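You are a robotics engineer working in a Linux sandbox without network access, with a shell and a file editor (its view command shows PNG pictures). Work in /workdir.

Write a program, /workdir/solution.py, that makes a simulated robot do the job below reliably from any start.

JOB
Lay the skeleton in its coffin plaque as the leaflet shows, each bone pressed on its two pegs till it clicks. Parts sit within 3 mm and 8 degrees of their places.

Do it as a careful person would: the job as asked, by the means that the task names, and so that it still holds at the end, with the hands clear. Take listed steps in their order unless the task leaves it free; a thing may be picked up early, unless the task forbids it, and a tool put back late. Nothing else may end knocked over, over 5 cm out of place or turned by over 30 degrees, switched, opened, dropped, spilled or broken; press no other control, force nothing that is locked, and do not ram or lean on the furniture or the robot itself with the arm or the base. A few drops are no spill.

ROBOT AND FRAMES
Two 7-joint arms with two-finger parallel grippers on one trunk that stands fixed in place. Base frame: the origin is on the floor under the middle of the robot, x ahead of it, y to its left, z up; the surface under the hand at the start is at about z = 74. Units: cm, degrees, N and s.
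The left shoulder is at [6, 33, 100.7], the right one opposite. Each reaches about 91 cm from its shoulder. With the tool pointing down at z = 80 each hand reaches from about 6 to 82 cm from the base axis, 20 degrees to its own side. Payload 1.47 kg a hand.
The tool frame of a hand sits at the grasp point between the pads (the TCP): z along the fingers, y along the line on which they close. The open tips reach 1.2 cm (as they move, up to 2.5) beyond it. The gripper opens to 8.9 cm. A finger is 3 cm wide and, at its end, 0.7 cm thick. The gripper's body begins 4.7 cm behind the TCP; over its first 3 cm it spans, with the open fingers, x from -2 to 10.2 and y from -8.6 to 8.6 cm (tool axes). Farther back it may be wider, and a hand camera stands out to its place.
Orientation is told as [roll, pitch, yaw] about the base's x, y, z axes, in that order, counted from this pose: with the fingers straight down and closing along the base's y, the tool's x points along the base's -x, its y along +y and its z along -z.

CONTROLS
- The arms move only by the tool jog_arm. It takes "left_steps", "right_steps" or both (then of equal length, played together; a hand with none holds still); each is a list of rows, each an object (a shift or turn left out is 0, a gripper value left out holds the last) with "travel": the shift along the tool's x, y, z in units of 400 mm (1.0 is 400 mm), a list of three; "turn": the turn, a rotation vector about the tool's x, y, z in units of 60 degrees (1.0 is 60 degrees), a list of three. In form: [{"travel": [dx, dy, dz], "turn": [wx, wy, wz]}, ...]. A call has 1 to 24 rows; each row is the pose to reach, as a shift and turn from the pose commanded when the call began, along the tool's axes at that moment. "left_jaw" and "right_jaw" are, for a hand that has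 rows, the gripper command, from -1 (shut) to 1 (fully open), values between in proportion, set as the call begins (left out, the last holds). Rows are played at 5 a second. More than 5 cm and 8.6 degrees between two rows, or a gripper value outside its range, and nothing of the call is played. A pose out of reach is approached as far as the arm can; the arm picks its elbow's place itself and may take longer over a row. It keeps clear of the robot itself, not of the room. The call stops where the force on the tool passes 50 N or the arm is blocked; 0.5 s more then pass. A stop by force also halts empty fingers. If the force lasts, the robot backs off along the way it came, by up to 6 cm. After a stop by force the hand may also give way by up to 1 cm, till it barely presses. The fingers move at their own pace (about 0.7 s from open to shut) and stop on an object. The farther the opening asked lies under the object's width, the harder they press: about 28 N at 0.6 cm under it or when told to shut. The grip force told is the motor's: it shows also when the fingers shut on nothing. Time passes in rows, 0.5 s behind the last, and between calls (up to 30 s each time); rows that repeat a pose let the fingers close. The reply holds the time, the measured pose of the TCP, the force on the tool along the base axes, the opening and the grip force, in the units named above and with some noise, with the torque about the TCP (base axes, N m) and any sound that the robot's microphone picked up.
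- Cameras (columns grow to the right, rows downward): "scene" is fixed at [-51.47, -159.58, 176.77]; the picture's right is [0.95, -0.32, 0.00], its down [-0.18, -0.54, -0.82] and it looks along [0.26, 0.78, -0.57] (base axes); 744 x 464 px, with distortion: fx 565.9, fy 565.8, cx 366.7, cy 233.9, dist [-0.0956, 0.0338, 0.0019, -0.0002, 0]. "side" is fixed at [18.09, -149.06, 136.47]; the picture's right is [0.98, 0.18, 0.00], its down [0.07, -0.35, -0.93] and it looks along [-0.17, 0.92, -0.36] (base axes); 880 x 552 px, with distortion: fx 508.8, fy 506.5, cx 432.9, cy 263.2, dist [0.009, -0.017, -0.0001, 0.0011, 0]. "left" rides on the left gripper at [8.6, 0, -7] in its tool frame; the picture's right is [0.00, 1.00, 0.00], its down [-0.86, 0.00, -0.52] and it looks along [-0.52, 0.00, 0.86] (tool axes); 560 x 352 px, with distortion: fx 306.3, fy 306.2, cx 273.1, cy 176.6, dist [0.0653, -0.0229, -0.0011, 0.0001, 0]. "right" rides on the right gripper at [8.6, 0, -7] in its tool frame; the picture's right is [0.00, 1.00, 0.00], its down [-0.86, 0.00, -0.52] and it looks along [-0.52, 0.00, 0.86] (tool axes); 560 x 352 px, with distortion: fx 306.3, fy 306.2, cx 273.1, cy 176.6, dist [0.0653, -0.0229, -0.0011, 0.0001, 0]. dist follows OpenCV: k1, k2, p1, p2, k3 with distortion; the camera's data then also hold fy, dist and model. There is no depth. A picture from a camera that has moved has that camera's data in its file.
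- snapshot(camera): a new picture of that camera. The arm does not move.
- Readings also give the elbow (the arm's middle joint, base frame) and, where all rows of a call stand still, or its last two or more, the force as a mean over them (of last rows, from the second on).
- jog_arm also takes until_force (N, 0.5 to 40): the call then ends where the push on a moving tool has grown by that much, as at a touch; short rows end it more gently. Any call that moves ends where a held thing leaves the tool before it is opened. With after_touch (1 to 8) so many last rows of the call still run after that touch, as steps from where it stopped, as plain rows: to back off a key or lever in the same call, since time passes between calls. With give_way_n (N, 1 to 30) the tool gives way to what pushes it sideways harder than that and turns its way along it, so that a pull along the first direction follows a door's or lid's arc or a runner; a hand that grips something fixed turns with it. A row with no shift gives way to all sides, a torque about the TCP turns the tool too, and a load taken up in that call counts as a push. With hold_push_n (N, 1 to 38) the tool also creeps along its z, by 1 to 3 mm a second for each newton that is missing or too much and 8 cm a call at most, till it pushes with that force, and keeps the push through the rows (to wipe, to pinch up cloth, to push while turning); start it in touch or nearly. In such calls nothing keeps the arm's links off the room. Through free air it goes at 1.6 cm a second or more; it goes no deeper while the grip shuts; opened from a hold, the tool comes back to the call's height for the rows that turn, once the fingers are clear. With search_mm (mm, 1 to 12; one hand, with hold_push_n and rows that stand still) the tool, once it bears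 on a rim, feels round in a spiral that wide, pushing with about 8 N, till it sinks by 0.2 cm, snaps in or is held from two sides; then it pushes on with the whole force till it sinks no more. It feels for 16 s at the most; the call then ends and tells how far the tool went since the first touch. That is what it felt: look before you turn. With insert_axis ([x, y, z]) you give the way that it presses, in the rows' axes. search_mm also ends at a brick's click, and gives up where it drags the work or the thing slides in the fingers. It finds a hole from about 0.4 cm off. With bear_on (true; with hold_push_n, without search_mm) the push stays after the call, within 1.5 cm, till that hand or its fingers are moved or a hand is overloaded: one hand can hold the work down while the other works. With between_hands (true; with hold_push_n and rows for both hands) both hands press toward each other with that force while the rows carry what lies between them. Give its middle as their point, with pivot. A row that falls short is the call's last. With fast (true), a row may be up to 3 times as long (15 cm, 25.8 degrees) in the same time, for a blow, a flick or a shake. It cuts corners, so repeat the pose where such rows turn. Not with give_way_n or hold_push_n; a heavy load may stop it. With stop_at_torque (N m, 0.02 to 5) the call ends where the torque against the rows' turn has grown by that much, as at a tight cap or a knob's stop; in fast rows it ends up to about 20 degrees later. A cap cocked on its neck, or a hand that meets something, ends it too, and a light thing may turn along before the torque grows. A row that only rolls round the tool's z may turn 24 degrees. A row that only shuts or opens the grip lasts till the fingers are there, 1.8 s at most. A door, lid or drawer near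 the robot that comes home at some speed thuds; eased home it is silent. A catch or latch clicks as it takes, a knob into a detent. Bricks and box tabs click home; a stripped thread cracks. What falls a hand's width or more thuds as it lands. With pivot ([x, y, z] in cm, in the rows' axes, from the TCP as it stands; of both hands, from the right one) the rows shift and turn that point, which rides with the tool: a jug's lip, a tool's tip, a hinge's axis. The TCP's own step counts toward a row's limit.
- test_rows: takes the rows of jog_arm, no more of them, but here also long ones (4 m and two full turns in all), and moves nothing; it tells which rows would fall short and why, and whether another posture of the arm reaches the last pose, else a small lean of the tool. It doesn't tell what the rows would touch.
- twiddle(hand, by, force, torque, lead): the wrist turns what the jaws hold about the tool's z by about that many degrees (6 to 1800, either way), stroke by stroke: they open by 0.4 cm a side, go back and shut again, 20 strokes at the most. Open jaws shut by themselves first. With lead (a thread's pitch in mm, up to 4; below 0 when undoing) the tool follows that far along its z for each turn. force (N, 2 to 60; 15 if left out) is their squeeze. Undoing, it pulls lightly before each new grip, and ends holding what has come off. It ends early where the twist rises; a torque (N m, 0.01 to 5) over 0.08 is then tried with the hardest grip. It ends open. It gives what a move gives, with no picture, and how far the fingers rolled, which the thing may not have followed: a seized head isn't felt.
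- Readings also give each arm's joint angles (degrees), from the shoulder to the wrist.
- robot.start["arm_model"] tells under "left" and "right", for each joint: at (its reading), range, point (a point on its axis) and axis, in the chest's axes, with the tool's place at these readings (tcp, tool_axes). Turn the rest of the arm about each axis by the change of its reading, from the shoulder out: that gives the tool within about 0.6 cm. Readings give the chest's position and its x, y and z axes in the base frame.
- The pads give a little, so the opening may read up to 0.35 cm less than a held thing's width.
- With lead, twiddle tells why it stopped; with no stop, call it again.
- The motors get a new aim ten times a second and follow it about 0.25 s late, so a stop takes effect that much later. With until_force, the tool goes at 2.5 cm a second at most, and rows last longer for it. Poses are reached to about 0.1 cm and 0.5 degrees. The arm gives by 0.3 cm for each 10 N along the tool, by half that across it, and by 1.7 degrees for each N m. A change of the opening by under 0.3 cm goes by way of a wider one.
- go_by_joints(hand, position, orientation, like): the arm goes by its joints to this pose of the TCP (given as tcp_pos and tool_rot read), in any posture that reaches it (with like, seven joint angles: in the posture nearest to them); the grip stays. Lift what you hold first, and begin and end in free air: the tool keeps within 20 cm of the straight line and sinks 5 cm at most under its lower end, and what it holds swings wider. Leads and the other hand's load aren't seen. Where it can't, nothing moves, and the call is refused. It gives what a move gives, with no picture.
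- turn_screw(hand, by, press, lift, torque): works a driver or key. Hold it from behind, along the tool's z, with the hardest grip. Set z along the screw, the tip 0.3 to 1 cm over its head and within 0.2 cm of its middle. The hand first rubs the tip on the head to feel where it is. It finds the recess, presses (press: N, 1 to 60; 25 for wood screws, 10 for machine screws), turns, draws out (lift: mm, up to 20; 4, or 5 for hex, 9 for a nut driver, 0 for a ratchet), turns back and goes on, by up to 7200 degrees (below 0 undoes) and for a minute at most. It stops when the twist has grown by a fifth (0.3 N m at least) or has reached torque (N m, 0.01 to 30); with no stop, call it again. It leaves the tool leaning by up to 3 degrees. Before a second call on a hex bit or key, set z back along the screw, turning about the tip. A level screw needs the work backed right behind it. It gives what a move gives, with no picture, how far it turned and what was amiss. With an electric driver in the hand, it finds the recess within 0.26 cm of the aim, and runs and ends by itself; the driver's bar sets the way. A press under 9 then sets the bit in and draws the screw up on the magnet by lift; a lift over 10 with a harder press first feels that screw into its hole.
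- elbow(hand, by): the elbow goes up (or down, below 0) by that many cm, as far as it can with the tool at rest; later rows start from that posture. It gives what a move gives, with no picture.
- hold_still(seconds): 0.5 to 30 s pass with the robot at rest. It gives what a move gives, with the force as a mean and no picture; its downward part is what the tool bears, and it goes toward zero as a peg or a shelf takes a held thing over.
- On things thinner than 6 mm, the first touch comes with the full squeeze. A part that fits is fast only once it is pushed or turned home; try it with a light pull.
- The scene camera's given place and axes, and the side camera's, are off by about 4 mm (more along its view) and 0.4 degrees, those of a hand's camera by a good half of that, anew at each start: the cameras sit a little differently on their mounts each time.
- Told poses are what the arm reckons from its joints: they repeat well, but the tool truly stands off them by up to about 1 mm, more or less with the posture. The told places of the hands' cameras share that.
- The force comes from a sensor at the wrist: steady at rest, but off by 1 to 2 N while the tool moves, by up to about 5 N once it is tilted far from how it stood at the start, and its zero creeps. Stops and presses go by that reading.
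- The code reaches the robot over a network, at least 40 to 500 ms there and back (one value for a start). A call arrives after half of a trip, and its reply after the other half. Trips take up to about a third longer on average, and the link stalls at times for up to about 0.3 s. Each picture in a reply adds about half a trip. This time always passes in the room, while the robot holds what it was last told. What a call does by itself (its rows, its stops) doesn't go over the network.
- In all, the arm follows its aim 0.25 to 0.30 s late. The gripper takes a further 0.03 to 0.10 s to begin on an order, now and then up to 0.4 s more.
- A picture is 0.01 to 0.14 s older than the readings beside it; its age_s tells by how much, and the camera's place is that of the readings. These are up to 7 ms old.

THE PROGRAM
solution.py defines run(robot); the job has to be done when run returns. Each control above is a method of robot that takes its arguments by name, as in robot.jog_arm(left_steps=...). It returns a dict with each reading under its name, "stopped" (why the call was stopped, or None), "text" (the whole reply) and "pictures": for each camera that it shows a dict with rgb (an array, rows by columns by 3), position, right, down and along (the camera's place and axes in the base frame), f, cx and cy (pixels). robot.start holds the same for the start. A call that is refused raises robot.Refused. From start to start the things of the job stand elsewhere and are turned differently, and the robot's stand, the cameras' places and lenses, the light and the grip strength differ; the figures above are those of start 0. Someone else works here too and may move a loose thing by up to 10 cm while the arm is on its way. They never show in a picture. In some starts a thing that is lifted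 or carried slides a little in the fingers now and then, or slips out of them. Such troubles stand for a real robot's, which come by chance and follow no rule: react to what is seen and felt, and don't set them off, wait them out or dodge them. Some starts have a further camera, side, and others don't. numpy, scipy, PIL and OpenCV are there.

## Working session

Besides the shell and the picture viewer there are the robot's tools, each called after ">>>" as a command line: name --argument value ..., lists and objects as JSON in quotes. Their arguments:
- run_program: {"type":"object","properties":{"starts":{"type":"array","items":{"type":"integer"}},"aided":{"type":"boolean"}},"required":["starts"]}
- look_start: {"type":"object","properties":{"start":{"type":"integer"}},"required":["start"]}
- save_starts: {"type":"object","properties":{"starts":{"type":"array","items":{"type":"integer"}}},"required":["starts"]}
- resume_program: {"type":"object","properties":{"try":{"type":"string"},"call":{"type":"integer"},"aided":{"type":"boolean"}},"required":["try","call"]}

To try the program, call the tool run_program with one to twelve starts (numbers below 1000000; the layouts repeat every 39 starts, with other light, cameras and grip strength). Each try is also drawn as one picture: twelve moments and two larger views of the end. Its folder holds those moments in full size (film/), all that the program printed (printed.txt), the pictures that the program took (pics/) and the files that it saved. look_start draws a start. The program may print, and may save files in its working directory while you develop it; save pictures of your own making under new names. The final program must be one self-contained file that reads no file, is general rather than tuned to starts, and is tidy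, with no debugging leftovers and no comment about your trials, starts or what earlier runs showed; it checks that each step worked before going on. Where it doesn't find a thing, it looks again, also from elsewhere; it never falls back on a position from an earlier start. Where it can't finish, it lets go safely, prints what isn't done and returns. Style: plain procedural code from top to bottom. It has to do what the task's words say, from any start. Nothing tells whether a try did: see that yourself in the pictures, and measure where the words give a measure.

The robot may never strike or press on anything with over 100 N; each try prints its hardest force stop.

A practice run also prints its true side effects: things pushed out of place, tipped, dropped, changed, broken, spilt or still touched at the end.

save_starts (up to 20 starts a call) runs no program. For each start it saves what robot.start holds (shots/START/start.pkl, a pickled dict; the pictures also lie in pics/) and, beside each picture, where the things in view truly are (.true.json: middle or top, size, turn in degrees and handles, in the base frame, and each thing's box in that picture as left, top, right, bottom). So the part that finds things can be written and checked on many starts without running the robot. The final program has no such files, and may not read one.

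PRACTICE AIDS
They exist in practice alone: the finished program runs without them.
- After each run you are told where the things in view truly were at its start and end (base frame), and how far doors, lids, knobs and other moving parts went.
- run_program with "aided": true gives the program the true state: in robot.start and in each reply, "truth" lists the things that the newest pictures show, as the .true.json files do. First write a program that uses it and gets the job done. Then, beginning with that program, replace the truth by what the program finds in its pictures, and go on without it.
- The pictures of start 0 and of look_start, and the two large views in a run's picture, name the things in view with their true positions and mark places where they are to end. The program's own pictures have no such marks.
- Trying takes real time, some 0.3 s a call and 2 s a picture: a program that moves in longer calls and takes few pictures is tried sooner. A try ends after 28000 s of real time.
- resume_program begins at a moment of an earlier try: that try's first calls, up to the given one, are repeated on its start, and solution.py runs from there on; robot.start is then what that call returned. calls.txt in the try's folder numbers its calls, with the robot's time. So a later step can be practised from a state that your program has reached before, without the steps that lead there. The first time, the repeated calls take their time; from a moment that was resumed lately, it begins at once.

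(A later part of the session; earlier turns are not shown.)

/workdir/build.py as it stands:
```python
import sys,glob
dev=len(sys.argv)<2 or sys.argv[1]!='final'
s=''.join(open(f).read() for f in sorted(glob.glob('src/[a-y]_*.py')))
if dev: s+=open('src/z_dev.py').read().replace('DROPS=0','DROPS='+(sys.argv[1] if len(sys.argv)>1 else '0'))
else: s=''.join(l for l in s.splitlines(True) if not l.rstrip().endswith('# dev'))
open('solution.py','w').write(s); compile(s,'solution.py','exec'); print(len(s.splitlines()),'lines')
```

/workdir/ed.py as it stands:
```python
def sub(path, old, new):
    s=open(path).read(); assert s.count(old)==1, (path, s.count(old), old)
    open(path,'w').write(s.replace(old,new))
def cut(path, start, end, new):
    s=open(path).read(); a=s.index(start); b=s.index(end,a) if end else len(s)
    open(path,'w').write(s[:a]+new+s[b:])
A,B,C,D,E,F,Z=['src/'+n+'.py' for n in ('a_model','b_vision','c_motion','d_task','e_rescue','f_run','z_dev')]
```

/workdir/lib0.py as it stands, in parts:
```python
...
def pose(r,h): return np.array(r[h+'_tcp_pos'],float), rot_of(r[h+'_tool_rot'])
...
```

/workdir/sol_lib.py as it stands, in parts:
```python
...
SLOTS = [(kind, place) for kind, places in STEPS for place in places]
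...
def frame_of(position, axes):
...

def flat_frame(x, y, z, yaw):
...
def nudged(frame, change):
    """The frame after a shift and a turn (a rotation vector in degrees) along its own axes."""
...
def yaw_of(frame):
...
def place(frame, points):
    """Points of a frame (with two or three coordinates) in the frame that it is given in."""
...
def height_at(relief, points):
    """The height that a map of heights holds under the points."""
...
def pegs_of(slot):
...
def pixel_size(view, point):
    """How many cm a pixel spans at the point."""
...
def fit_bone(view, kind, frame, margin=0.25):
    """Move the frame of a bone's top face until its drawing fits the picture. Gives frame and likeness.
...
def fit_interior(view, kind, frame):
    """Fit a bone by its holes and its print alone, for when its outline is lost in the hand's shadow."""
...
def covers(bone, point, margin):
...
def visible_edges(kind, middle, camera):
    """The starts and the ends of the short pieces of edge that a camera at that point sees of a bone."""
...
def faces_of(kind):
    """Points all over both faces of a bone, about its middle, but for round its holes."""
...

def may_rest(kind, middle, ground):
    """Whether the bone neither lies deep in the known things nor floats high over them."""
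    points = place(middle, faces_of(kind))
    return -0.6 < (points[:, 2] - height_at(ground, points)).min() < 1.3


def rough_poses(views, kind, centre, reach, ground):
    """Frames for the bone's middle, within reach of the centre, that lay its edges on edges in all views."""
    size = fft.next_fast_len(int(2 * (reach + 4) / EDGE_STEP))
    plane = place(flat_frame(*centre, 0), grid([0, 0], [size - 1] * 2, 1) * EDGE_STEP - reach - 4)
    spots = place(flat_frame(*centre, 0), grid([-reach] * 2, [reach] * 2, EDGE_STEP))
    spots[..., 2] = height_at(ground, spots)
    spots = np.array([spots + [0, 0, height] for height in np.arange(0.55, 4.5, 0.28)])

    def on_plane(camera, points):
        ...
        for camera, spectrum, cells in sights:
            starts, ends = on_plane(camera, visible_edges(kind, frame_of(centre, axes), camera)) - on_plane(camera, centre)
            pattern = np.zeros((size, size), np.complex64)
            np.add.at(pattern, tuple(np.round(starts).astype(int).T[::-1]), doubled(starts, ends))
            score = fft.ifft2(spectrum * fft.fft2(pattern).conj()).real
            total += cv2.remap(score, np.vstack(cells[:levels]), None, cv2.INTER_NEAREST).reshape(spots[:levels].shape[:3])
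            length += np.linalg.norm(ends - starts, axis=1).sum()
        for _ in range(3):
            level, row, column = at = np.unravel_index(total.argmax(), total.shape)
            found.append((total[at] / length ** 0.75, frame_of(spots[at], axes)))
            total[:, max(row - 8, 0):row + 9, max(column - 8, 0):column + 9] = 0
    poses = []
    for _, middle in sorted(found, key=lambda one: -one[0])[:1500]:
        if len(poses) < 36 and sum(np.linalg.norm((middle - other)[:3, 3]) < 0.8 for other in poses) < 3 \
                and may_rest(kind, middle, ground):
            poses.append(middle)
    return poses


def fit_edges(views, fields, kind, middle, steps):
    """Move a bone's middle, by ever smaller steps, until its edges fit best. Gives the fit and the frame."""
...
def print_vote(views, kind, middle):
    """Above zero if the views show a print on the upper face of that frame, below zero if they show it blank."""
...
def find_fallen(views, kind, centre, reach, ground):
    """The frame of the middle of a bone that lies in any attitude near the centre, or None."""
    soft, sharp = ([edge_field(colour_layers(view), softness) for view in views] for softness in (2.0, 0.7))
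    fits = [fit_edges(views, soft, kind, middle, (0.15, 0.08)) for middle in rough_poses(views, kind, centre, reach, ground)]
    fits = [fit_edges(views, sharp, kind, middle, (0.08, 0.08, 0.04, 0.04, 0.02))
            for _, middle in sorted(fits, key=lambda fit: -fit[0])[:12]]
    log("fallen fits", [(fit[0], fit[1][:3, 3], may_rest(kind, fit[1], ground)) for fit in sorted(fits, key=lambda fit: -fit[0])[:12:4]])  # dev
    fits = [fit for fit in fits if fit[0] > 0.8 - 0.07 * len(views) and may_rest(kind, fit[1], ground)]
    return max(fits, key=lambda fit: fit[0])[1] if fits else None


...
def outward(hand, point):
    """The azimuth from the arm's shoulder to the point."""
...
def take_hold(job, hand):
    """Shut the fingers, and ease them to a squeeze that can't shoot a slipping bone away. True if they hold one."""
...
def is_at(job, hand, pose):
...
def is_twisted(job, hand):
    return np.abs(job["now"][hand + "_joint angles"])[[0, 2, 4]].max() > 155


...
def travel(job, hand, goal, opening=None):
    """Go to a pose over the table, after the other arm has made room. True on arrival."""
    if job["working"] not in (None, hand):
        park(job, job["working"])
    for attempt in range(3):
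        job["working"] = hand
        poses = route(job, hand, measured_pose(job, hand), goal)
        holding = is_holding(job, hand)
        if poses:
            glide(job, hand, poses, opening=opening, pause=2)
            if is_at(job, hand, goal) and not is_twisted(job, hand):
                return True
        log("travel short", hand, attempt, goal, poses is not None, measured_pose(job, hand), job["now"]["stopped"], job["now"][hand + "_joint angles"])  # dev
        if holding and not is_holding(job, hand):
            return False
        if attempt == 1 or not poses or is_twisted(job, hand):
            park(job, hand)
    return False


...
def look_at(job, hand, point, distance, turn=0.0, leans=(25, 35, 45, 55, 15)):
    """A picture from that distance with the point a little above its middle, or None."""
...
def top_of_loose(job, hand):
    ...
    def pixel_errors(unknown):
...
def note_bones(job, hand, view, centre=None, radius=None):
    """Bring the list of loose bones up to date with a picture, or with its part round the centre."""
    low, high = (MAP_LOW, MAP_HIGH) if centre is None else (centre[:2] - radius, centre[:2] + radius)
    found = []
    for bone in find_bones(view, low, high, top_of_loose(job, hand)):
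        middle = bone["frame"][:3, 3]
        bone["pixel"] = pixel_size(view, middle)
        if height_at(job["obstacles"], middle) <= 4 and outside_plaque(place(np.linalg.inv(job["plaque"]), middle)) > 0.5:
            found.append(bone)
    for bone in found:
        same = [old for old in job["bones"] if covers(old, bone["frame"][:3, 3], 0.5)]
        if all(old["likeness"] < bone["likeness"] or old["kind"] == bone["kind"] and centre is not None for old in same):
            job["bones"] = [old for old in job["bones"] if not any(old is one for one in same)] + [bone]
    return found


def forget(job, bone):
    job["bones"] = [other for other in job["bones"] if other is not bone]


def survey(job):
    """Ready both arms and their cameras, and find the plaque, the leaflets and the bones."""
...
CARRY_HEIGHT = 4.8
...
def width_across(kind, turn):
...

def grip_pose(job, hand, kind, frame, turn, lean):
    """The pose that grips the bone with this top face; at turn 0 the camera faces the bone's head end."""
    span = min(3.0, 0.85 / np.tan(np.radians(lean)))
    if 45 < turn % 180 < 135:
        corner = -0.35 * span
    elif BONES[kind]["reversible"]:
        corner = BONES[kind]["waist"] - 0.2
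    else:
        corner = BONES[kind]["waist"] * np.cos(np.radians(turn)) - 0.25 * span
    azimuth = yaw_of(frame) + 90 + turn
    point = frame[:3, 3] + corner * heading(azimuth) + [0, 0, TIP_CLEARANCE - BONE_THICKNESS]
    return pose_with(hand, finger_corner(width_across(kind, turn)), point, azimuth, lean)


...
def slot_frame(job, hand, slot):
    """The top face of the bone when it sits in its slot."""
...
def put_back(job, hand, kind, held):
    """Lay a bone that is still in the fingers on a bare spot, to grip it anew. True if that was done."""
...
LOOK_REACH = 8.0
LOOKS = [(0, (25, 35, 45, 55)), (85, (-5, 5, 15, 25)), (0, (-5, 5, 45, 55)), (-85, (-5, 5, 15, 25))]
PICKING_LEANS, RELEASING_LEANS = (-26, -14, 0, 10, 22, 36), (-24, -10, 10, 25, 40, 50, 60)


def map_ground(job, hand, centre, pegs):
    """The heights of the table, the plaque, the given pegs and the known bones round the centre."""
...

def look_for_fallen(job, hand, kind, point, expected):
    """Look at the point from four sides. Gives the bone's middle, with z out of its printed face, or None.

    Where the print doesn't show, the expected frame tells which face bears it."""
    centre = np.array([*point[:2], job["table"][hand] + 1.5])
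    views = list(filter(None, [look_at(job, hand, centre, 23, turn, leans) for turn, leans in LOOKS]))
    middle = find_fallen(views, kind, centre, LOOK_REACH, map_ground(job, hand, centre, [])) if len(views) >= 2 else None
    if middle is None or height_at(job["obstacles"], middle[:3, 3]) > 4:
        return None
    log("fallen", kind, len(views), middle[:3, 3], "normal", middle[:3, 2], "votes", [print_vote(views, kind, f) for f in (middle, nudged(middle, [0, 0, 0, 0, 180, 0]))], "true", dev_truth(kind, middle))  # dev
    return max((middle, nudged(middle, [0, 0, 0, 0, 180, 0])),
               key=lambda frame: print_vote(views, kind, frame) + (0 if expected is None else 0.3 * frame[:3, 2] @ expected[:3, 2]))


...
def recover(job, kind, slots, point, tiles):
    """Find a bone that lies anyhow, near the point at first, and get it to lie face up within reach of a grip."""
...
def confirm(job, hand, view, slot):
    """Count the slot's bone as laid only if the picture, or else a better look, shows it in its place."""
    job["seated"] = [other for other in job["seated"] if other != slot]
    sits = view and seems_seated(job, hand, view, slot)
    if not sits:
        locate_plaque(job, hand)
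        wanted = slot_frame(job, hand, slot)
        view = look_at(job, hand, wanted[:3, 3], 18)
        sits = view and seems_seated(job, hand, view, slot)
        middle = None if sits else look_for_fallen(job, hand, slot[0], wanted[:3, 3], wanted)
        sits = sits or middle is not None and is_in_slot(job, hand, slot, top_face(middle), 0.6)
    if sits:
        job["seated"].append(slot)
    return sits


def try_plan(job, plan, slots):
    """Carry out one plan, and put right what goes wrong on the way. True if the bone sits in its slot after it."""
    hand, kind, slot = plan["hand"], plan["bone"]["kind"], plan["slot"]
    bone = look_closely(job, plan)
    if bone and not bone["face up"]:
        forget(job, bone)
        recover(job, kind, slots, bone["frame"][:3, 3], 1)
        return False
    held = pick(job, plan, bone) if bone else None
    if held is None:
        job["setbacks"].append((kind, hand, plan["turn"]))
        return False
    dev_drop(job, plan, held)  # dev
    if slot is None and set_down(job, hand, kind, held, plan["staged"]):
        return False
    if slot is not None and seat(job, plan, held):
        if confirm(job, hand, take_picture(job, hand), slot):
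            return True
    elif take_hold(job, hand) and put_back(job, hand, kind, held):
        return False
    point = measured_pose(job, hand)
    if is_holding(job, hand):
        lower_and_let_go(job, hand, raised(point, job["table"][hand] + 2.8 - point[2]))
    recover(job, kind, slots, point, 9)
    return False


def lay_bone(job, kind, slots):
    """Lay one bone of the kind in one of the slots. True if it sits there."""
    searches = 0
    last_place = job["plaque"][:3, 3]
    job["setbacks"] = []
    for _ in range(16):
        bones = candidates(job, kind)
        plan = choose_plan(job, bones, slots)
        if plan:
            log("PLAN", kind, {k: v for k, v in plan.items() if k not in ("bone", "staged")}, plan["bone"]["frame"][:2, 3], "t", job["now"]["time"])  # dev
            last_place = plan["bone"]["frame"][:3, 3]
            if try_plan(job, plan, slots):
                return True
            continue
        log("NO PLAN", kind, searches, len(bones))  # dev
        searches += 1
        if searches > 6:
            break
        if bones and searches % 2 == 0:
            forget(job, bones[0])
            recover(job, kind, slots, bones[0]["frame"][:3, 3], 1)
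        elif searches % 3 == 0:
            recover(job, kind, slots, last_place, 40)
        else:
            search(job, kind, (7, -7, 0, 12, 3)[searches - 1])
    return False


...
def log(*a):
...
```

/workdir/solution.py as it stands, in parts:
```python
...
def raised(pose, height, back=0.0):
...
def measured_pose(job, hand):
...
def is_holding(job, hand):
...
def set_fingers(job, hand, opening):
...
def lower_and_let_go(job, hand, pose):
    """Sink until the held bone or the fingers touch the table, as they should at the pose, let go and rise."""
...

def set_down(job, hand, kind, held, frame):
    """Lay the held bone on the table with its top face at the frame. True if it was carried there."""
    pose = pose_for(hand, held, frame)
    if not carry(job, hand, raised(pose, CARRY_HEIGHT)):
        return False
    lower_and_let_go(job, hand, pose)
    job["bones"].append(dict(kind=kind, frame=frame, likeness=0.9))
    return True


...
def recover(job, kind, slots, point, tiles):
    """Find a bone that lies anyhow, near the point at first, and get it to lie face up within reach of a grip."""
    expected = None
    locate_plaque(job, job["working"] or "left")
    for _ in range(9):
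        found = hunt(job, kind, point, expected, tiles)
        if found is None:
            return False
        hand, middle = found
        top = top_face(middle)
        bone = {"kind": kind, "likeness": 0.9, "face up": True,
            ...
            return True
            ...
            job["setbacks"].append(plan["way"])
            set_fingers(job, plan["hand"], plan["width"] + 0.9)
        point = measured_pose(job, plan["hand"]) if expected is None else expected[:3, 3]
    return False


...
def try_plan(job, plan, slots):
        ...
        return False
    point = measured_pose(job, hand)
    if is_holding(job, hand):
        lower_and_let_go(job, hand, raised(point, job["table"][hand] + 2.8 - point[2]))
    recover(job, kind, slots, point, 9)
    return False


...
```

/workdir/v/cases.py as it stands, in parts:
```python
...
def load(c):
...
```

```bash
cd /workdir; awk '{n=substr($1,2)+0} n>=335 && n<=440' runs/016_start5/log.txt | cut -c1-230; grep " bones " runs/016_start5/log.txt
```

```text
#335 gripped foot like 0.59 moved [0.0, -0.1] -1.31 w 2.00 true [[0.03,0.21,0.12,-1,1]]
#339 DROP foot 7 [50.79, -15.23, 81.82, 30.05, 10.0]
#339 LOST None
#342 plaque [65.35, -4.05] -91.40 was [65.34, -4.03] -90.84
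#342   by pegs [65.19, -4.02] -90.94
#350 fallen fits [[0.64,[45.13, -17.23, 74.7],True],[0.34,[52.15, -7.28, 75.48],True],[0.31,[50.58, -7.37, 75.97],True]]
#350 fallen foot 4 [45.13, -17.23, 74.7] normal [0.01, 0.01, 1.0] votes [-0.38,0] true [[[45.20,-17.30,74.50],180]]
#358 fallen fits [[0.79,[45.09, -17.27, 74.7],True],[0.47,[45.23, -17.18, 75.07],True],[0.33,[41.43, -21.48, 75.39],False]]
#358 fallen foot 4 [45.09, -17.27, 74.7] normal [0.02, 0.02, 1.0] votes [-0.88,0] true [[[45.20,-17.30,74.50],180]]
#358 RESCUE hand=right pose=[45.64, -17.22, 77.12, 5.19, -26.0] width=2.02 play=0.45 overlap=0.56 way=[right,0,1] slope=0.02 lean=60 tilt=95.35 cost=74.91
#363 rescue held 2.00 True
#381 fallen fits [[0.79,[53.51, 12.51, 74.65],True],[0.68,[45.54, 5.99, 74.84],True],[0.42,[45.72, 6.6, 75.56],True]]
#381 fallen foot 4 [53.51, 12.51, 74.65] normal [-0.08, 0.07, 0.99] votes [1.51,0] true [[[53.40,12.50,74.50],0]]
#389 fallen fits [[0.89,[53.43, 12.57, 74.58],True],[0.55,[45.64, 6.24, 74.85],True],[0.44,[45.85, 6.26, 76.28],True]]
#389 fallen foot 4 [53.43, 12.57, 74.58] normal [0.02, -0.02, 1.0] votes [2.13,0] true [[[53.40,12.50,74.50],0]]
#389 PLAN foot hand=left turn=0 lean=10 slot=[foot,[-1.90,-11.50]] cost=1.45 flip=0 [53.45, 12.56] t 918.70
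#391 close look foot 0.91 [53.41, 12.57] -55.96 was [53.45, 12.56] print 0.95
#393 touch True 74.04
#397 gripped foot like 0.90 moved [0.01, -0.02] -0.89 w 2.00 true [[0.01,0.03,0.04,0,1]]
#400 hover foot like 0.89 moved [-0.0, -0.0] 0.52 w 2.00 true [[0.02,-0.06,-0.02,0,1]]
#400 pegs 4 [0.01, 0.01] 0.01 [65.36, -3.99] -90.83
#403 probe [0,0] [-0.05, 0.04] 0.27 False 
#404 pressed [-0.05, 0.01, -0.02, 0.02, 0.17] [0.10,0.00,0.80] snap 2.00 aim [-0.05, 0.0]
#407 sits foot True 0.92 0.00 [-0.02, 0.0]
#407 NO PLAN foot 0 0
#425 NO PLAN foot 1 0
#47 bones [[thigh,0.96],[upper arm,0.92],[foot,0.97],[shin,0.95],[ribcage,0.92],[forearm,0.90],[skull,0.94],[pelvis,0.95],[hand,0.95],[forearm,0.96],[hand,0.96],[upper arm,0.92],[thigh,0.96],[shin,0.96],[foot,0.88]]
```

```bash
cd /workdir; sleep 560; python3 -c "
import pickle
print([len(pickle.load(open(f'v/fits{i}.pkl','rb'))) for i in (0,1)])"; cat v/af0.txt v/af1.txt
```

```text
[62, 60]
```

```bash
cd /workdir; while pgrep -f allfits.py >/dev/null; do sleep 5; done; cat > v/anfits.py <<'EOF'
import pickle,numpy as np
F={}
for i in (0,1): F.update(pickle.load(open(f'/workdir/v/fits{i}.pkl','rb')))
pos=[];neg=[]
for key,c in sorted(F.items()):
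    def err(m): return min([np.linalg.norm(m[:3,3]-x['centre']) for x in c['truth']]+[99])
    def tr(m): return min(c['truth'],key=lambda x:np.linalg.norm(m[:3,3]-x['centre']))
    fs=c['fits']
    if not fs: print('nofits',key); continue
    good=[f for f in fs if err(f[1])<0.6]; bad=[f for f in fs if err(f[1])>=0.6]
    if good: f=good[0]; pos.append((f[0],key,c['kind'],c['views'],f[2].round(2).tolist(),tr(f[1])['centre'],tr(f[1])['tilt'],np.linalg.norm(f[1][:2,3]-c['centre'][:2]).round(1)))
    for f in bad[:3]:
        if not good or np.linalg.norm((f[1]-good[0][1])[:3,3])>2: neg.append((f[0],key,c['kind'],c['views'],f[2].round(2).tolist(),f[1][:3,3].round(1).tolist(),round(err(f[1]),1)))
print(len(F),len(pos))
print('POS low'); [print('%.2f'%p[0],*p[1:]) for p in sorted(pos)[:14]]
print('POS gaps'); [print('%.2f'%p[0],*p[1:]) for p in sorted(pos,key=lambda p:p[4][0])[:10]]
print('POS gaps20'); [print('%.2f'%p[0],*p[1:]) for p in sorted(pos,key=lambda p:p[4][2])[:6]]
print('POS float'); [print('%.2f'%p[0],*p[1:]) for p in sorted(pos,key=lambda p:-p[4][0])[:6]]
for v in (4,3,2):
    print('NEG',v); [print('%.2f'%p[0],*p[1:]) for p in sorted([n for n in neg if n[3]==v])[::-1][:22 if v==4 else 10]]
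EOF
python3 v/anfits.py
```

```text
218 125
POS low
0.45 ('016_start31', 937) hand 4 [-1.07, -0.69, -0.5, -0.24, 0.12] [67.6, 3.4, 75.8] 0 7.9
0.49 ('016_start31', 779) hand 4 [0.22, 0.47, 0.73, 0.98, 1.49] [48.0, -2.0, 75.4] 90 5.2
0.50 ('016_start6', 518) hand 4 [0.21, 0.46, 0.71, 0.96, 1.47] [46.0, 10.1, 75.4] 90 0.1
0.52 ('016_start31', 565) hand 4 [0.2, 0.45, 0.7, 0.95, 1.45] [48.0, -2.0, 75.4] 90 0.1
0.55 ('016_start5', 478) foot 4 [-0.9, -0.74, -0.64, -0.5, 0.26] [53.9, -1.9, 75.8] 0 2.5
0.57 ('016_start1', 740) foot 4 [0.18, 0.19, 0.43, 0.68, 1.18] [42.0, 0.0, 75.4] 90 0.0
0.61 ('016_start3', 471) foot 4 [-0.43, 0.03, 0.22, 0.46, 0.88] [37.7, -1.7, 74.8] 90 2.5
0.63 ('016_start4', 386) foot 4 [-0.48, -0.09, 0.12, 0.38, 0.8] [46.9, -5.7, 74.8] 90 2.6
0.64 ('016_start5', 350) foot 4 [0.17, 0.19, 0.2, 0.22, 0.77] [45.2, -17.3, 74.5] 180 6.1
0.66 ('016_start5', 516) foot 4 [-0.47, 0.03, 0.23, 0.43, 0.88] [45.5, 6.2, 74.8] 90 7.4
0.67 ('016_start2', 517) hand 4 [-0.04, -0.02, -0.01, 0.01, 1.08] [47.9, -7.3, 75.7] 180 4.1
0.67 ('016_start7', 410) foot 4 [0.26, 0.35, 0.44, 0.55, 0.98] [41.5, -8.5, 74.8] 90 0.8
0.67 ('016_start2', 87) skull 4 [-0.09, -0.04, -0.01, 0.02, 0.55] [69.7, -12.9, 74.5] 180 9.4
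0.68 ('016_start6', 618) hand 4 [-0.12, -0.11, -0.11, -0.11, 0.44] [48.1, 8.4, 74.5] 180 0.2
POS gaps
0.45 ('016_start31', 937) hand 4 [-1.07, -0.69, -0.5, -0.24, 0.12] [67.6, 3.4, 75.8] 0 7.9
0.55 ('016_start5', 478) foot 4 [-0.9, -0.74, -0.64, -0.5, 0.26] [53.9, -1.9, 75.8] 0 2.5
0.73 ('016_start1', 950) forearm 4 [-0.86, -0.74, -0.54, -0.4, 0.21] [66.3, 1.7, 75.8] 0 5.9
0.63 ('016_start4', 386) foot 4 [-0.48, -0.09, 0.12, 0.38, 0.8] [46.9, -5.7, 74.8] 90 2.6
0.66 ('016_start5', 516) foot 4 [-0.47, 0.03, 0.23, 0.43, 0.88] [45.5, 6.2, 74.8] 90 7.4
0.61 ('016_start3', 471) foot 4 [-0.43, 0.03, 0.22, 0.46, 0.88] [37.7, -1.7, 74.8] 90 2.5
0.70 ('016_start6', 486) hand 4 [-0.15, -0.14, -0.12, -0.12, 0.42] [45.6, 13.1, 74.5] 180 6.1
0.92 ('016_start8', 197) pelvis 4 [-0.14, -0.13, -0.12, -0.12, 0.43] [64.2, -4.2, 74.5] 0 3.7
0.91 ('016_start2', 95) skull 4 [-0.12, -0.11, -0.09, -0.08, 0.47] [69.7, -12.9, 74.5] 180 0.3
0.68 ('016_start6', 618) hand 4 [-0.12, -0.11, -0.11, -0.11, 0.44] [48.1, 8.4, 74.5] 180 0.2
POS gaps20
0.55 ('016_start5', 478) foot 4 [-0.9, -0.74, -0.64, -0.5, 0.26] [53.9, -1.9, 75.8] 0 2.5
0.73 ('016_start1', 950) forearm 4 [-0.86, -0.74, -0.54, -0.4, 0.21] [66.3, 1.7, 75.8] 0 5.9
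0.45 ('016_start31', 937) hand 4 [-1.07, -0.69, -0.5, -0.24, 0.12] [67.6, 3.4, 75.8] 0 7.9
0.70 ('016_start6', 486) hand 4 [-0.15, -0.14, -0.12, -0.12, 0.42] [45.6, 13.1, 74.5] 180 6.1
0.92 ('016_start8', 197) pelvis 4 [-0.14, -0.13, -0.12, -0.12, 0.43] [64.2, -4.2, 74.5] 0 3.7
0.68 ('016_start6', 618) hand 4 [-0.12, -0.11, -0.11, -0.11, 0.44] [48.1, 8.4, 74.5] 180 0.2
POS float
0.85 ('016_start7', 495) upper arm 4 [0.29, 0.32, 0.34, 0.35, 1.43] [53.9, -6.5, 75.7] 180 3.7
0.69 ('016_start6', 380) upper arm 4 [0.27, 0.28, 0.77, 1.27, 1.77] [45.9, 9.8, 75.8] 90 0.1
0.67 ('016_start7', 410) foot 4 [0.26, 0.35, 0.44, 0.55, 0.98] [41.5, -8.5, 74.8] 90 0.8
0.85 ('016_start1', 365) pelvis 4 [0.24, 0.52, 0.68, 0.9, 1.32] [52.7, -2.0, 75.1] 13 1.3
0.82 ('016_start1', 81) skull 2 [0.22, 0.46, 0.67, 0.84, 1.32] [70.7, 1.2, 76.4] 18 2.4
0.72 ('016_start1', 649) shin 4 [0.22, 0.48, 0.49, 0.51, 0.99] [39.0, -0.4, 74.9] 90 3.0
NEG 4
0.58 ('016_start6', 355) upper arm 4 [1.34, 1.9, 2.3, 2.55, 3.0] [79.2, 13.4, 77.0] 6.7
0.57 ('016_start6', 355) upper arm 4 [1.31, 1.87, 2.24, 2.54, 2.99] [79.2, 13.5, 77.0] 6.7
0.57 ('016_start5', 381) foot 4 [0.13, 0.6, 0.97, 1.15, 1.48] [45.6, 6.5, 75.3] 0.6
0.57 ('016_start6', 355) upper arm 4 [1.23, 1.79, 2.2, 2.46, 2.88] [79.0, 13.4, 76.9] 6.5
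0.50 ('016_start7', 317) shin 4 [-1.11, -0.73, -0.49, -0.27, 0.37] [43.0, 0.1, 75.0] 8.1
0.50 ('016_start0', 292) shin 4 [-1.35, -1.18, -1.13, -1.06, -0.09] [48.3, -0.4, 74.5] 8.1
0.50 ('016_start0', 271) shin 4 [-1.53, -1.29, -1.2, -1.01, -0.21] [48.3, -0.3, 74.4] 8.2
0.50 ('016_start31', 340) foot 4 [-0.8, -0.28, -0.05, 0.18, 0.61] [57.4, 0.3, 76.6] 0.8
0.49 ('016_start1', 950) forearm 4 [-0.79, -0.28, -0.05, 0.29, 0.68] [61.9, 4.7, 76.6] 5.4
0.49 ('016_start3', 191) thigh 4 [-0.68, -0.29, -0.1, 0.1, 0.57] [56.5, -2.5, 76.6] 0.8
0.48 ('016_start31', 314) foot 4 [-0.76, -0.56, -0.39, -0.23, 0.51] [66.1, -0.0, 76.4] 8.6
0.47 ('016_start0', 397) upper arm 4 [-0.12, 0.38, 0.56, 0.68, 1.07] [48.5, -0.3, 75.1] 0.6
0.47 ('016_start31', 403) upper arm 4 [-0.08, 0.23, 0.48, 0.94, 1.22] [78.8, -8.9, 75.8] 10.6
0.47 ('016_start6', 335) upper arm 4 [-0.99, -0.56, -0.35, -0.11, 0.25] [57.0, -3.3, 76.4] 9.6
0.47 ('016_start31', 403) upper arm 4 [-0.16, 0.28, 0.54, 0.89, 1.24] [78.9, -8.9, 75.8] 10.7
0.47 ('016_start4', 354) foot 4 [-0.73, -0.46, -0.33, -0.19, 0.22] [47.3, -2.4, 74.2] 8.5
0.47 ('016_start6', 335) upper arm 4 [-1.01, -0.66, -0.45, -0.18, 0.21] [56.9, -3.3, 76.3] 9.6
0.47 ('016_start7', 495) upper arm 4 [-0.84, -0.52, -0.41, -0.18, 0.36] [60.4, -2.8, 76.3] 7.5
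0.46 ('016_start5', 171) thigh 4 [-1.21, -0.74, -0.47, -0.16, 0.21] [67.0, 3.8, 74.7] 6.9
0.46 ('016_start31', 403) upper arm 4 [-0.13, 0.27, 0.53, 0.92, 1.25] [77.6, -9.5, 75.8] 9.8
0.46 ('016_start7', 495) upper arm 4 [-1.18, -0.4, -0.16, -0.0, 0.24] [60.4, -2.8, 76.3] 7.6
0.46 ('016_start7', 495) upper arm 4 [-0.93, -0.55, -0.43, -0.29, 0.06] [60.4, 1.1, 76.3] 9.8
NEG 3
NEG 2
0.73 ('016_start31', 803) hand 2 [0.94, 1.09, 1.18, 1.32, 1.65] [90.5, -28.2, 75.7] 39.0
0.73 ('016_start31', 803) hand 2 [1.42, 1.55, 1.7, 1.84, 2.4] [90.4, -28.2, 76.3] 38.9
0.73 ('016_start31', 803) hand 2 [-0.45, -0.09, 0.15, 0.38, 0.89] [89.2, -28.2, 74.8] 38.2
0.70 ('016_start31', 1066) hand 2 [-0.38, -0.1, 0.08, 0.31, 0.84] [89.1, -28.3, 74.7] 38.3
0.70 ('016_start31', 757) hand 2 [-0.26, 0.2, 0.61, 0.82, 1.19] [88.1, 12.8, 75.2] 22.6
0.69 ('016_start31', 996) hand 2 [-1.25, -0.68, -0.1, 0.1, 0.38] [66.0, -3.7, 76.3] 7.3
0.69 ('016_start31', 965) hand 2 [-0.34, 0.11, 0.54, 0.72, 1.1] [88.1, 12.8, 75.1] 22.6
0.69 ('016_start31', 965) hand 2 [-0.38, 0.07, 0.49, 0.68, 1.06] [88.1, 12.8, 75.0] 22.6
0.69 ('016_start31', 996) hand 2 [-0.98, -0.66, -0.19, 0.2, 0.47] [66.0, -3.7, 76.4] 7.3
0.69 ('016_start31', 757) hand 2 [-0.07, 0.39, 0.81, 1.0, 1.39] [88.0, 12.8, 75.4] 22.5
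```

```bash
cd /workdir; python3 - <<'EOF'
import pickle,numpy as np
F={}
for i in (0,1): F.update(pickle.load(open(f'/workdir/v/fits{i}.pkl','rb')))
for k in (('016_start1',152),('016_start1',160),('016_start1',950)):
    for f in F[k]['fits'][:3]: print(k,round(f[0],2),f[1][:3,3].round(2),f[2].round(2))
print([ (k,c['views'],round(c['fits'][0][0],2)) for k,c in F.items() if c['views']<4 and c['truth'] and min(np.linalg.norm(c['fits'][0][1][:3,3]-x['centre']) for x in c['truth'])<0.6])
print([c['views'] for c in F.values()].count(3),[c['views'] for c in F.values()].count(2))
EOF
awk '{n=substr($1,2)+0} n>=100 && n<=162' runs/016_start1/log.txt | cut -c1-250;  grep " bones " runs/016_start1/log.txt
```

```text
('016_start1', 152) 0.82 [67.2  -2.71 75.33] [0.13 0.45 0.74 0.94 1.33]
('016_start1', 152) 0.81 [67.19 -2.72 75.32] [0.09 0.46 0.73 0.93 1.31]
('016_start1', 152) 0.81 [67.18 -2.73 75.34] [0.11 0.45 0.73 0.94 1.35]
('016_start1', 160) 0.88 [67.18 -2.75 75.36] [0.11 0.53 0.78 0.98 1.37]
('016_start1', 160) 0.88 [67.16 -2.74 75.37] [0.11 0.54 0.79 1.   1.4 ]
('016_start1', 160) 0.88 [67.15 -2.76 75.33] [0.06 0.49 0.74 0.95 1.36]
('016_start1', 950) 0.73 [66.24  1.76 76.33] [-0.86 -0.74 -0.54 -0.4   0.21]
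('016_start1', 950) 0.63 [66.4   1.74 76.49] [-0.44 -0.4  -0.36 -0.31  0.65]
('016_start1', 950) 0.61 [66.47  1.86 76.51] [-0.53 -0.42 -0.33 -0.27  0.65]
[(('016_start6', 347), 2, np.float64(0.9)), (('016_start1', 81), 2, np.float64(0.82)), (('016_start5', 66), 2, np.float64(0.92))]
0 31
#104 fallen fits [[0.86,[45.86, -6.0, 74.58],True],[0.64,[45.88, -6.0, 74.99],True],[0.36,[45.75, -5.72, 75.88],True]]
#104 fallen skull 4 [45.86, -6.0, 74.58] normal [0.0, 0.01, 1.0] votes [2.45,0] true [[[45.80,-5.90,74.50],0]]
#104 PLAN skull hand=left turn=0 lean=10 slot=[skull,[0,10.60]] cost=6.24 flip=0 [45.86, -6.0] t 221.00
#108 close look skull 0.91 [45.87, -5.88] 159.62 was [45.86, -6.0] print 0.95
#110 touch True 73.98
#114 gripped skull like 0.93 moved [0.04, -0.08] -0.36 w 4.20 true [[0.01,-0.14,0.07,1,1]]
#117 hover skull like 0.95 moved [-0.0, -0.0] 0.04 w 4.20 true [[0.04,0.05,0.06,0,0]]
#117 pegs 8 [0.01, 0.01] 0.03 [63.95, 6.89] -86.46
#120 probe [0,0] [-0.05, -0.05] 0.57 True 
#123 probe [-0.16,0] [-0.13, 0.05] 0.26 False 
#124 pressed [-0.09, -0.0, -0.02, 0.15, -0.07] [0.00,0.50,0.30] snap 4.20 aim [-0.05, 0.01]
#127 sits skull True 0.95 0.00 [-0.03, -0.08]
#127 PLAN pelvis hand=right turn=0 lean=14 slot=[pelvis,[0,1.29]] cost=9.56 flip=0 [76.61, -16.14] t 274.00
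#131 close look pelvis 0.89 [76.52, -16.16] -87.04 was [76.61, -16.14] print 0.94
#133 touch True 74.07
#137 gripped pelvis like 0.90 moved [0.0, -0.06] 0.18 w 5.39 true [[0.14,0.00,0.17,0,0]]
#141 DROP pelvis 2 [65.32, 1.03, 82.54, -25.16, 55.0]
#141 LOST None
#144 plaque [64.2, 6.86] -87.00 was [63.95, 6.89] -86.46
#144   by pegs [63.96, 6.86] -86.33
#152 fallen fits [[0.82,[67.22, -2.72, 75.35],False],[0.59,[67.04, -2.81, 74.93],False],[0.39,[60.67, -1.12, 74.55],True]]
#152 fallen pelvis 4 [67.11, -2.78, 75.25] normal [0.19, -0.08, 0.98] votes [1.35,0] true [[[67.20,-2.70,75.30],16]]
#160 fallen fits [[0.88,[67.2, -2.74, 75.41],False],[0.43,[73.24, -0.35, 75.44],True],[0.41,[72.8, 0.4, 76.39],True]]
#44 bones [[hand,0.98],[ribcage,0.98],[upper arm,0.93],[thigh,0.92],[thigh,0.98],[skull,0.97],[forearm,0.97],[foot,0.96],[hand,0.95],[pelvis,0.97],[shin,0.98],[upper arm,0.99],[foot,0.98],[shin,0.96],[forearm,0.92]]
```

```bash
cd /workdir; cat > /tmp/e.py <<'EOF'
from ed import *
cut(B,'def may_rest(','def rough_poses(','''def doubt(kind, middle, ground):
    """One if the bone would lie deep in the known things or float high over them, a little if it grazes them."""
    points = place(middle, faces_of(kind))
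    gaps = points[:, 2] - height_at(ground, points)
    return 1.0 if np.percentile(gaps, 20) < -0.3 or gaps.min() > 1.3 else 0.2 * (gaps.min() < -0.6)


''')
sub(B,'''                and may_rest(kind, middle, ground):''','''                and doubt(kind, middle, ground) < 1:''')
sub(B,'''"""The frame of the middle of a bone that lies in any attitude near the centre, or None."""''','''"""Frames for the middle of a bone that lies in any attitude near the centre, each after how well it fits."""''')
cut(B,'    log("fallen fits"','\n\n# ---','''    log("fallen fits", [(fit[0], fit[1][:3, 3], doubt(kind, fit[1], ground) == 0) for fit in sorted(fits, key=lambda fit: -fit[0])[:12:4]])  # dev
    return [(fit - doubt(kind, middle, ground), middle) for fit, middle in fits]
''')
sub(E,'''LOOKS = [(0, (25, 35, 45, 55)), (85, (-5, 5, 15, 25)), (0, (-5, 5, 45, 55)), (-85, (-5, 5, 15, 25))]
''','''LOOKS = [(0, (25, 35, 45, 55)), (85, (-5, 5, 15, 25)), (0, (-5, 5, 45, 55)), (-85, (-5, 5, 15, 25))]
NEEDED_FIT = {2: 0.76, 3: 0.62, 4: 0.52}
''')
cut(E,'def look_for_fallen(','    log("fallen", kind','''def look_for_fallen(job, hand, kind, point, expected=None):
    """Look at the point from four sides. Gives the bone's middle, with z out of its printed face, or None.

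    A weaker fit will do near the expected frame, which also tells the printed face where the print doesn't show."""
    centre = np.array([*point[:2], job["table"][hand] + 1.5])
    views = list(filter(None, [look_at(job, hand, centre, 23, turn, leans) for turn, leans in LOOKS]))
    if len(views) < 2:
        return None
    fits = [(fit + 0.14 * (expected is not None and np.linalg.norm((middle - expected)[:2, 3]) < 4), middle)
            for fit, middle in find_fallen(views, kind, centre, LOOK_REACH, map_ground(job, hand, centre, []))
            if height_at(job["obstacles"], middle[:3, 3]) <= 4]
    fit, middle = max(fits, key=lambda one: one[0], default=(0, None))
    if fit < NEEDED_FIT[len(views)]:
        return None
''')
s=open(E).read().rstrip('\n')+'''


def examine(job, bone, slots):
    """Distrust what is known of a loose bone: look at it from all sides, and lay it right if need be."""
    forget(job, bone)
    recover(job, bone["kind"], slots, bone["frame"][:3, 3], 1)

'''
open(E,'w').write(s)
sub(F,'look_for_fallen(job, hand, slot[0], wanted[:3, 3], wanted)','look_for_fallen(job, hand, slot[0], wanted[:3, 3])')
sub(F,'''        forget(job, bone)
        recover(job, kind, slots, bone["frame"][:3, 3], 1)
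''','''        examine(job, bone, slots)
''')
sub(F,'''        job["setbacks"].append((kind, hand, plan["turn"]))
''','''        job["setbacks"].append((kind, hand, plan["turn"]))
        if len(job["setbacks"]) > 1:
            examine(job, plan["bone"], slots)
''')
sub(F,'''            forget(job, bones[0])
            recover(job, kind, slots, bones[0]["frame"][:3, 3], 1)
''','''            examine(job, bones[0], slots)
''')
sub(D,'''    job["bones"] = [other for other in job["bones"] if other is not bone]


def survey''','''    job["bones"] = [other for other in job["bones"] if not covers(other, bone["frame"][:3, 3], 0.5)]


def survey''')
sub(D,'''        same = [old for old in job["bones"] if covers(old, bone["frame"][:3, 3], 0.5)]
        if all(old["likeness"] < bone["likeness"] or old["kind"] == bone["kind"] and centre is not None for old in same):
            job["bones"] = [old for old in job["bones"] if not any(old is one for one in same)] + [bone]
''','''        same = [old for old in job["bones"] if covers(old, bone["frame"][:3, 3], 0.5)]
        if all(old["likeness"] < bone["likeness"] or old["kind"] == bone["kind"] and centre is not None for old in same):
            forget(job, bone)
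            job["bones"].append(bone)
''')
sub(C,'''    return np.abs(job["now"][hand + "_joint angles"])[[0, 2, 4]].max() > 155
''','''    """Whether a rolling joint is near its limit or the wrist has flipped over."""
    joints = np.array(job["now"][hand + "_joint angles"])
    return np.abs(joints[[0, 2, 4]]).max() > 155 or abs(joints[4]) > 90 and joints[5] < -20
''')
sub(C,'''            if is_at(job, hand, goal) and not is_twisted(job, hand):
''','''            if is_at(job, hand, goal) and (attempt == 2 or not is_twisted(job, hand)):
''')
EOF
PYTHONPATH=. python3 /tmp/e.py; python3 build.py; cp solution.py sol_lib.py; grep -n "may_rest" -r src; python3 build.py final; python3 -m pyflakes solution.py; awk 'length>125' solution.py | wc -l; sed -n '/^def examine/,/^def is_in_slot/p' solution.py
```

```text
1746 lines
1653 lines
7
def examine(job, bone, slots):
    """Distrust what is known of a loose bone: look at it from all sides, and lay it right if need be."""
    forget(job, bone)
    recover(job, bone["kind"], slots, bone["frame"][:3, 3], 1)

# ------------------------------------------------------------------------------------ the job
def is_in_slot(job, hand, slot, frame, leeway):
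python3.13: No module named pyflakes
```

```bash
cd /workdir; cat > /tmp/e.py <<'EOF'
from ed import *
s=open(E).read().rstrip('\n')+'\n\n\n'; open(E,'w').write(s)
sub(D,'''def set_down(job, hand, kind, held, frame):''','''def let_go(job, hand):
    """Lay down what the fingers still hold, on whatever lies under them."""
    here = measured_pose(job, hand)
    if is_holding(job, hand):
        lower_and_let_go(job, hand, raised(here, job["table"][hand] + 2.8 - here[2]))


def set_down(job, hand, kind, held, frame):''')
sub(F,'''    point = measured_pose(job, hand)
    if is_holding(job, hand):
        lower_and_let_go(job, hand, raised(point, job["table"][hand] + 2.8 - point[2]))
    recover(job, kind, slots, point, 9)
''','''    let_go(job, hand)
    recover(job, kind, slots, measured_pose(job, hand), 9)
''')
sub(E,'''            set_fingers(job, plan["hand"], plan["width"] + 0.9)
''','''            let_go(job, plan["hand"])
''')
EOF
PYTHONPATH=. python3 /tmp/e.py; python3 build.py final; awk 'length>122 {print FILENAME": "FNR": "length}' solution.py | wc -l;  awk 'length>122' solution.py
cat > v/lint.py <<'EOF'
import ast,re
s=open('/workdir/solution.py').read(); t=ast.parse(s)
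names=[n.id for n in ast.walk(t) if isinstance(n,ast.Name) and isinstance(n.ctx,ast.Load)]
for n in t.body:
    if isinstance(n,ast.FunctionDef):
        if n.name not in names and n.name!='run': print('unused fn',n.name)
        loads={x.id for x in ast.walk(n) if isinstance(x,ast.Name) and isinstance(x.ctx,ast.Load)}
        stores={x.id for x in ast.walk(n) if isinstance(x,ast.Name) and isinstance(x.ctx,ast.Store)}|{a.arg for x in ast.walk(n) if isinstance(x,ast.arguments) for a in x.args}
        if stores-loads-{'_'}: print(n.name,'unused',stores-loads-{'_'})
    elif isinstance(n,ast.Assign):
        for x in ast.walk(n):
            if isinstance(x,ast.Name) and isinstance(x.ctx,ast.Store) and x.id not in names: print('unused const',x.id)
    elif isinstance(n,(ast.Import,ast.ImportFrom)):
        for a in n.names:
            if (a.asname or a.name) not in names: print('unused import',a.name)
import builtins
defined={x.id for x in ast.walk(t) if isinstance(x,ast.Name) and isinstance(x.ctx,ast.Store)}|{x.name for x in ast.walk(t) if isinstance(x,(ast.FunctionDef,ast.ExceptHandler))}|{a.arg for x in ast.walk(t) if isinstance(x,ast.arguments) for a in x.args}|{(a.asname or a.name) for x in ast.walk(t) if isinstance(x,(ast.Import,ast.ImportFrom)) for a in x.names}|set(dir(builtins))
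print('undefined',set(names)-defined)
print([k for k in set(re.findall(r'\["(\w[\w ]*)"\]\s*=[^=]',s)) if len(re.findall('"%s"'%k,s))<2])
print(re.findall(r'\bdev\b|dev_|\blog\(|truth|open\(',s.replace('np.log(','')))
EOF
python3 v/lint.py
```

```text
1659 lines
14
                frame, likeness = fit_bone(view, kinds[index], flat_frame(*points[near][at], yaws[index][near][at] + turn))
            starts, ends = on_plane(camera, visible_edges(kind, frame_of(centre, axes), camera)) - on_plane(camera, centre)
            total += cv2.remap(score, np.vstack(cells[:levels]), None, cv2.INTER_NEAREST).reshape(spots[:levels].shape[:3])
    fits = [fit_edges(views, soft, kind, middle, (0.15, 0.08)) for middle in rough_poses(views, kind, centre, reach, ground)]
    fit = least_squares(lambda unknown: np.concatenate(pixel_errors(unknown) + [unknown[:6] / 0.3, [(unknown[8] - felt) / 0.03]]),
            + 3 * (hand != job["working"]) + 20 * max(0.5 - room, 0) + 8 * job["setbacks"].count((bone["kind"], hand, turn)))
    cost = 6 * np.maximum(6.5 - room, 0) + 0.25 * np.linalg.norm(spots[:, :2] - [46, 0], axis=1) + 3 * np.maximum(2 - inside, 0)
                    total = 12 + cost + min(plan["cost"] for plan in onward) + 0.3 * max(abs(pose[3] - outward(hand, pose)) - 80, 0)
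                    plans.append(dict(bone=bone, hand=hand, turn=turn, lean=lean, slot=None, staged=staged["frame"], cost=total))
    if not travel(job, hand, (options + [raised(pose, CARRY_HEIGHT)])[0], opening=width_across(bone["kind"], plan["turn"]) + 1.2):
        frame, likeness = fit_interior(view, bone["kind"], flat_frame(*middle[:2], top_of_loose(job, hand), yaw_of(bone["frame"])))
    pegs = np.vstack([pegs_of(slot)] + [pegs_of(other) for other in SLOTS if other != slot and other not in job["seated"]])
               key=lambda frame: print_vote(views, kind, frame) + (0 if expected is None else 0.3 * frame[:3, 2] @ expected[:3, 2]))
                plans.append(dict(grip, lean=lean, tilt=tilt, cost=cost + left_to_do + 12 * height + 0.1 * abs(lean - 10)))
rough_poses unused {'level'}
grip_pose unused {'job'}
undefined set()
['pixel']
[]
```

```bash
cd /workdir; cat > /tmp/e.py <<'EOF'
from ed import *
import re
sub(D,'''    here = measured_pose(job, hand)
    if is_holding(job, hand):
        lower_and_let_go(''','''    here = measured_pose(job, hand)
    if take_hold(job, hand):
        lower_and_let_go(''')
sub(F,'''    elif take_hold(job, hand) and put_back(job, hand, kind, held):
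        return False
    let_go(job, hand)
    recover(job, kind, slots, measured_pose(job, hand), 9)
    return False
''','''        recover(job, kind, slots, slot_frame(job, hand, slot)[:3, 3], 9)
    elif not (take_hold(job, hand) and put_back(job, hand, kind, held)):
        let_go(job, hand)
        recover(job, kind, slots, measured_pose(job, hand), 9)
    return False
''')
s=open(D).read().replace('grip_pose(job, hand,','grip_pose(hand,'); open(D,'w').write(s)
sub(D,'''        bone["pixel"] = pixel_size(view, middle)
''','')
sub(B,'level, row, column = at =','_, row, column = at =')
sub(B,'''                frame, likeness = fit_bone(view, kinds[index], flat_frame(*points[near][at], yaws[index][near][at] + turn))
''','''                guess = flat_frame(*points[near][at], yaws[index][near][at] + turn)
                frame, likeness = fit_bone(view, kinds[index], guess)
''')
sub(B,'''            starts, ends = on_plane(camera, visible_edges(kind, frame_of(centre, axes), camera)) - on_plane(camera, centre)
''','''            edges = visible_edges(kind, frame_of(centre, axes), camera)
            starts, ends = on_plane(camera, edges) - on_plane(camera, centre)
''')
sub(B,'''            total += cv2.remap(score, np.vstack(cells[:levels]), None, cv2.INTER_NEAREST).reshape(spots[:levels].shape[:3])
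''','''            at_spots = cv2.remap(score, np.vstack(cells[:levels]), None, cv2.INTER_NEAREST)
            total += at_spots.reshape(spots[:levels].shape[:3])
''')
sub(B,'''    fits = [fit_edges(views, soft, kind, middle, (0.15, 0.08)) for middle in rough_poses(views, kind, centre, reach, ground)]
''','''    fits = [fit_edges(views, soft, kind, middle, (0.15, 0.08))
            for middle in rough_poses(views, kind, centre, reach, ground)]
''')
sub(D,'''    fit = least_squares(lambda unknown: np.concatenate(pixel_errors(unknown) + [unknown[:6] / 0.3, [(unknown[8] - felt) / 0.03]]),
                        [*np.zeros(6), *job["plaque"][:2, 3], felt, yaw_of(job["plaque"])], loss="soft_l1")
''','''    def all_errors(unknown):
        return np.concatenate(pixel_errors(unknown) + [unknown[:6] / 0.3, [(unknown[8] - felt) / 0.03]])

    fit = least_squares(all_errors, [*np.zeros(6), *job["plaque"][:2, 3], felt, yaw_of(job["plaque"])], loss="soft_l1")
''')
sub(D,'''            + 3 * (hand != job["working"]) + 20 * max(0.5 - room, 0) + 8 * job["setbacks"].count((bone["kind"], hand, turn)))
''','''            + 3 * (hand != job["working"]) + 20 * max(0.5 - room, 0)
            + 8 * job["setbacks"].count((bone["kind"], hand, turn)))
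''')
sub(D,'''    cost = 6 * np.maximum(6.5 - room, 0) + 0.25 * np.linalg.norm(spots[:, :2] - [46, 0], axis=1) + 3 * np.maximum(2 - inside, 0)
''','''    cost = (6 * np.maximum(6.5 - room, 0) + 3 * np.maximum(2 - inside, 0)
            + 0.25 * np.linalg.norm(spots[:, :2] - [46, 0], axis=1))
''')
sub(D,'''                    total = 12 + cost + min(plan["cost"] for plan in onward) + 0.3 * max(abs(pose[3] - outward(hand, pose)) - 80, 0)
                    plans.append(dict(bone=bone, hand=hand, turn=turn, lean=lean, slot=None, staged=staged["frame"], cost=total))
''','''                    awkward = 0.3 * max(abs(pose[3] - outward(hand, pose)) - 80, 0)
                    plans.append(dict(bone=bone, hand=hand, turn=turn, lean=lean, slot=None, staged=staged["frame"],
                                      cost=12 + cost + awkward + min(plan["cost"] for plan in onward)))
''')
sub(D,'''    if not travel(job, hand, (options + [raised(pose, CARRY_HEIGHT)])[0], opening=width_across(bone["kind"], plan["turn"]) + 1.2):
''','''    viewpoint = options[0] if options else raised(pose, CARRY_HEIGHT)
    if not travel(job, hand, viewpoint, opening=width_across(bone["kind"], plan["turn"]) + 1.2):
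''')
sub(D,'''        frame, likeness = fit_interior(view, bone["kind"], flat_frame(*middle[:2], top_of_loose(job, hand), yaw_of(bone["frame"])))
''','''        guess = flat_frame(*middle[:2], top_of_loose(job, hand), yaw_of(bone["frame"]))
        frame, likeness = fit_interior(view, bone["kind"], guess)
''')
sub(D,'''    pegs = np.vstack([pegs_of(slot)] + [pegs_of(other) for other in SLOTS if other != slot and other not in job["seated"]])
''','''    others = [other for other in SLOTS if other != slot and other not in job["seated"]]
    pegs = np.vstack([pegs_of(one) for one in [slot] + others])
''')
sub(E,'''    return max((middle, nudged(middle, [0, 0, 0, 0, 180, 0])),
               key=lambda frame: print_vote(views, kind, frame) + (0 if expected is None else 0.3 * frame[:3, 2] @ expected[:3, 2]))
''','''    hint = np.zeros(3) if expected is None else 0.3 * expected[:3, 2]
    return max((middle, nudged(middle, [0, 0, 0, 0, 180, 0])),
               key=lambda frame: print_vote(views, kind, frame) + frame[:3, 2] @ hint)
''')
sub(E,'''                plans.append(dict(grip, lean=lean, tilt=tilt, cost=cost + left_to_do + 12 * height + 0.1 * abs(lean - 10)))
''','''                plans.append(dict(grip, lean=lean, cost=cost + left_to_do + 12 * height + 0.1 * abs(lean - 10)))
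''')
EOF
PYTHONPATH=. python3 /tmp/e.py; python3 build.py; cp solution.py sol_lib.py; python3 build.py final; python3 v/lint.py; awk 'length>122' solution.py; grep -n '"tilt"' solution.py; grep -n "#" solution.py | cut -c1-140; cp -r src src_v6
```

```text
1764 lines
1671 lines
undefined set()
[]
[]
16:# ------------------------------------------------------------------------------------ the kit
42:# Faces and printed marks are lists of (rounding, points) and are mirrored in x. "waist" is the y at
43:# which the fingers bear on the bone, and "lean" suits them best: upright, they wedge between a thigh's knobs.
78:# The leaflet's steps 2 to 10: a bone and the places of its middle on the plaque.
85:# ---------------------------------------------------------------------------------- geometry
136:# ----------------------------------------------------------------------------------- pictures
201:# ------------------------------------------------------------------------------- finding bones
361:# ------------------------------------------------------------------ finding a bone that has fallen
514:# ------------------------------------------------------------------ finding the plaque and pegs
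612:# ------------------------------------------------------------------- finding what is in the way
652:# -------------------------------------------------------------------------------- the two arms
897:# ------------------------------------------------------------------- getting to know the table
1059:# ------------------------------------------------------------------------------ choosing a grip
1181:# ---------------------------------------------------------------------------- handling one bone
1183:# Where to feel for the pegs, ahead and to the left of the aim, in the first and the second round.
1372:# ------------------------------------------------------------------ picking up a fallen bone
1551:# ------------------------------------------------------------------------------------ the job
```

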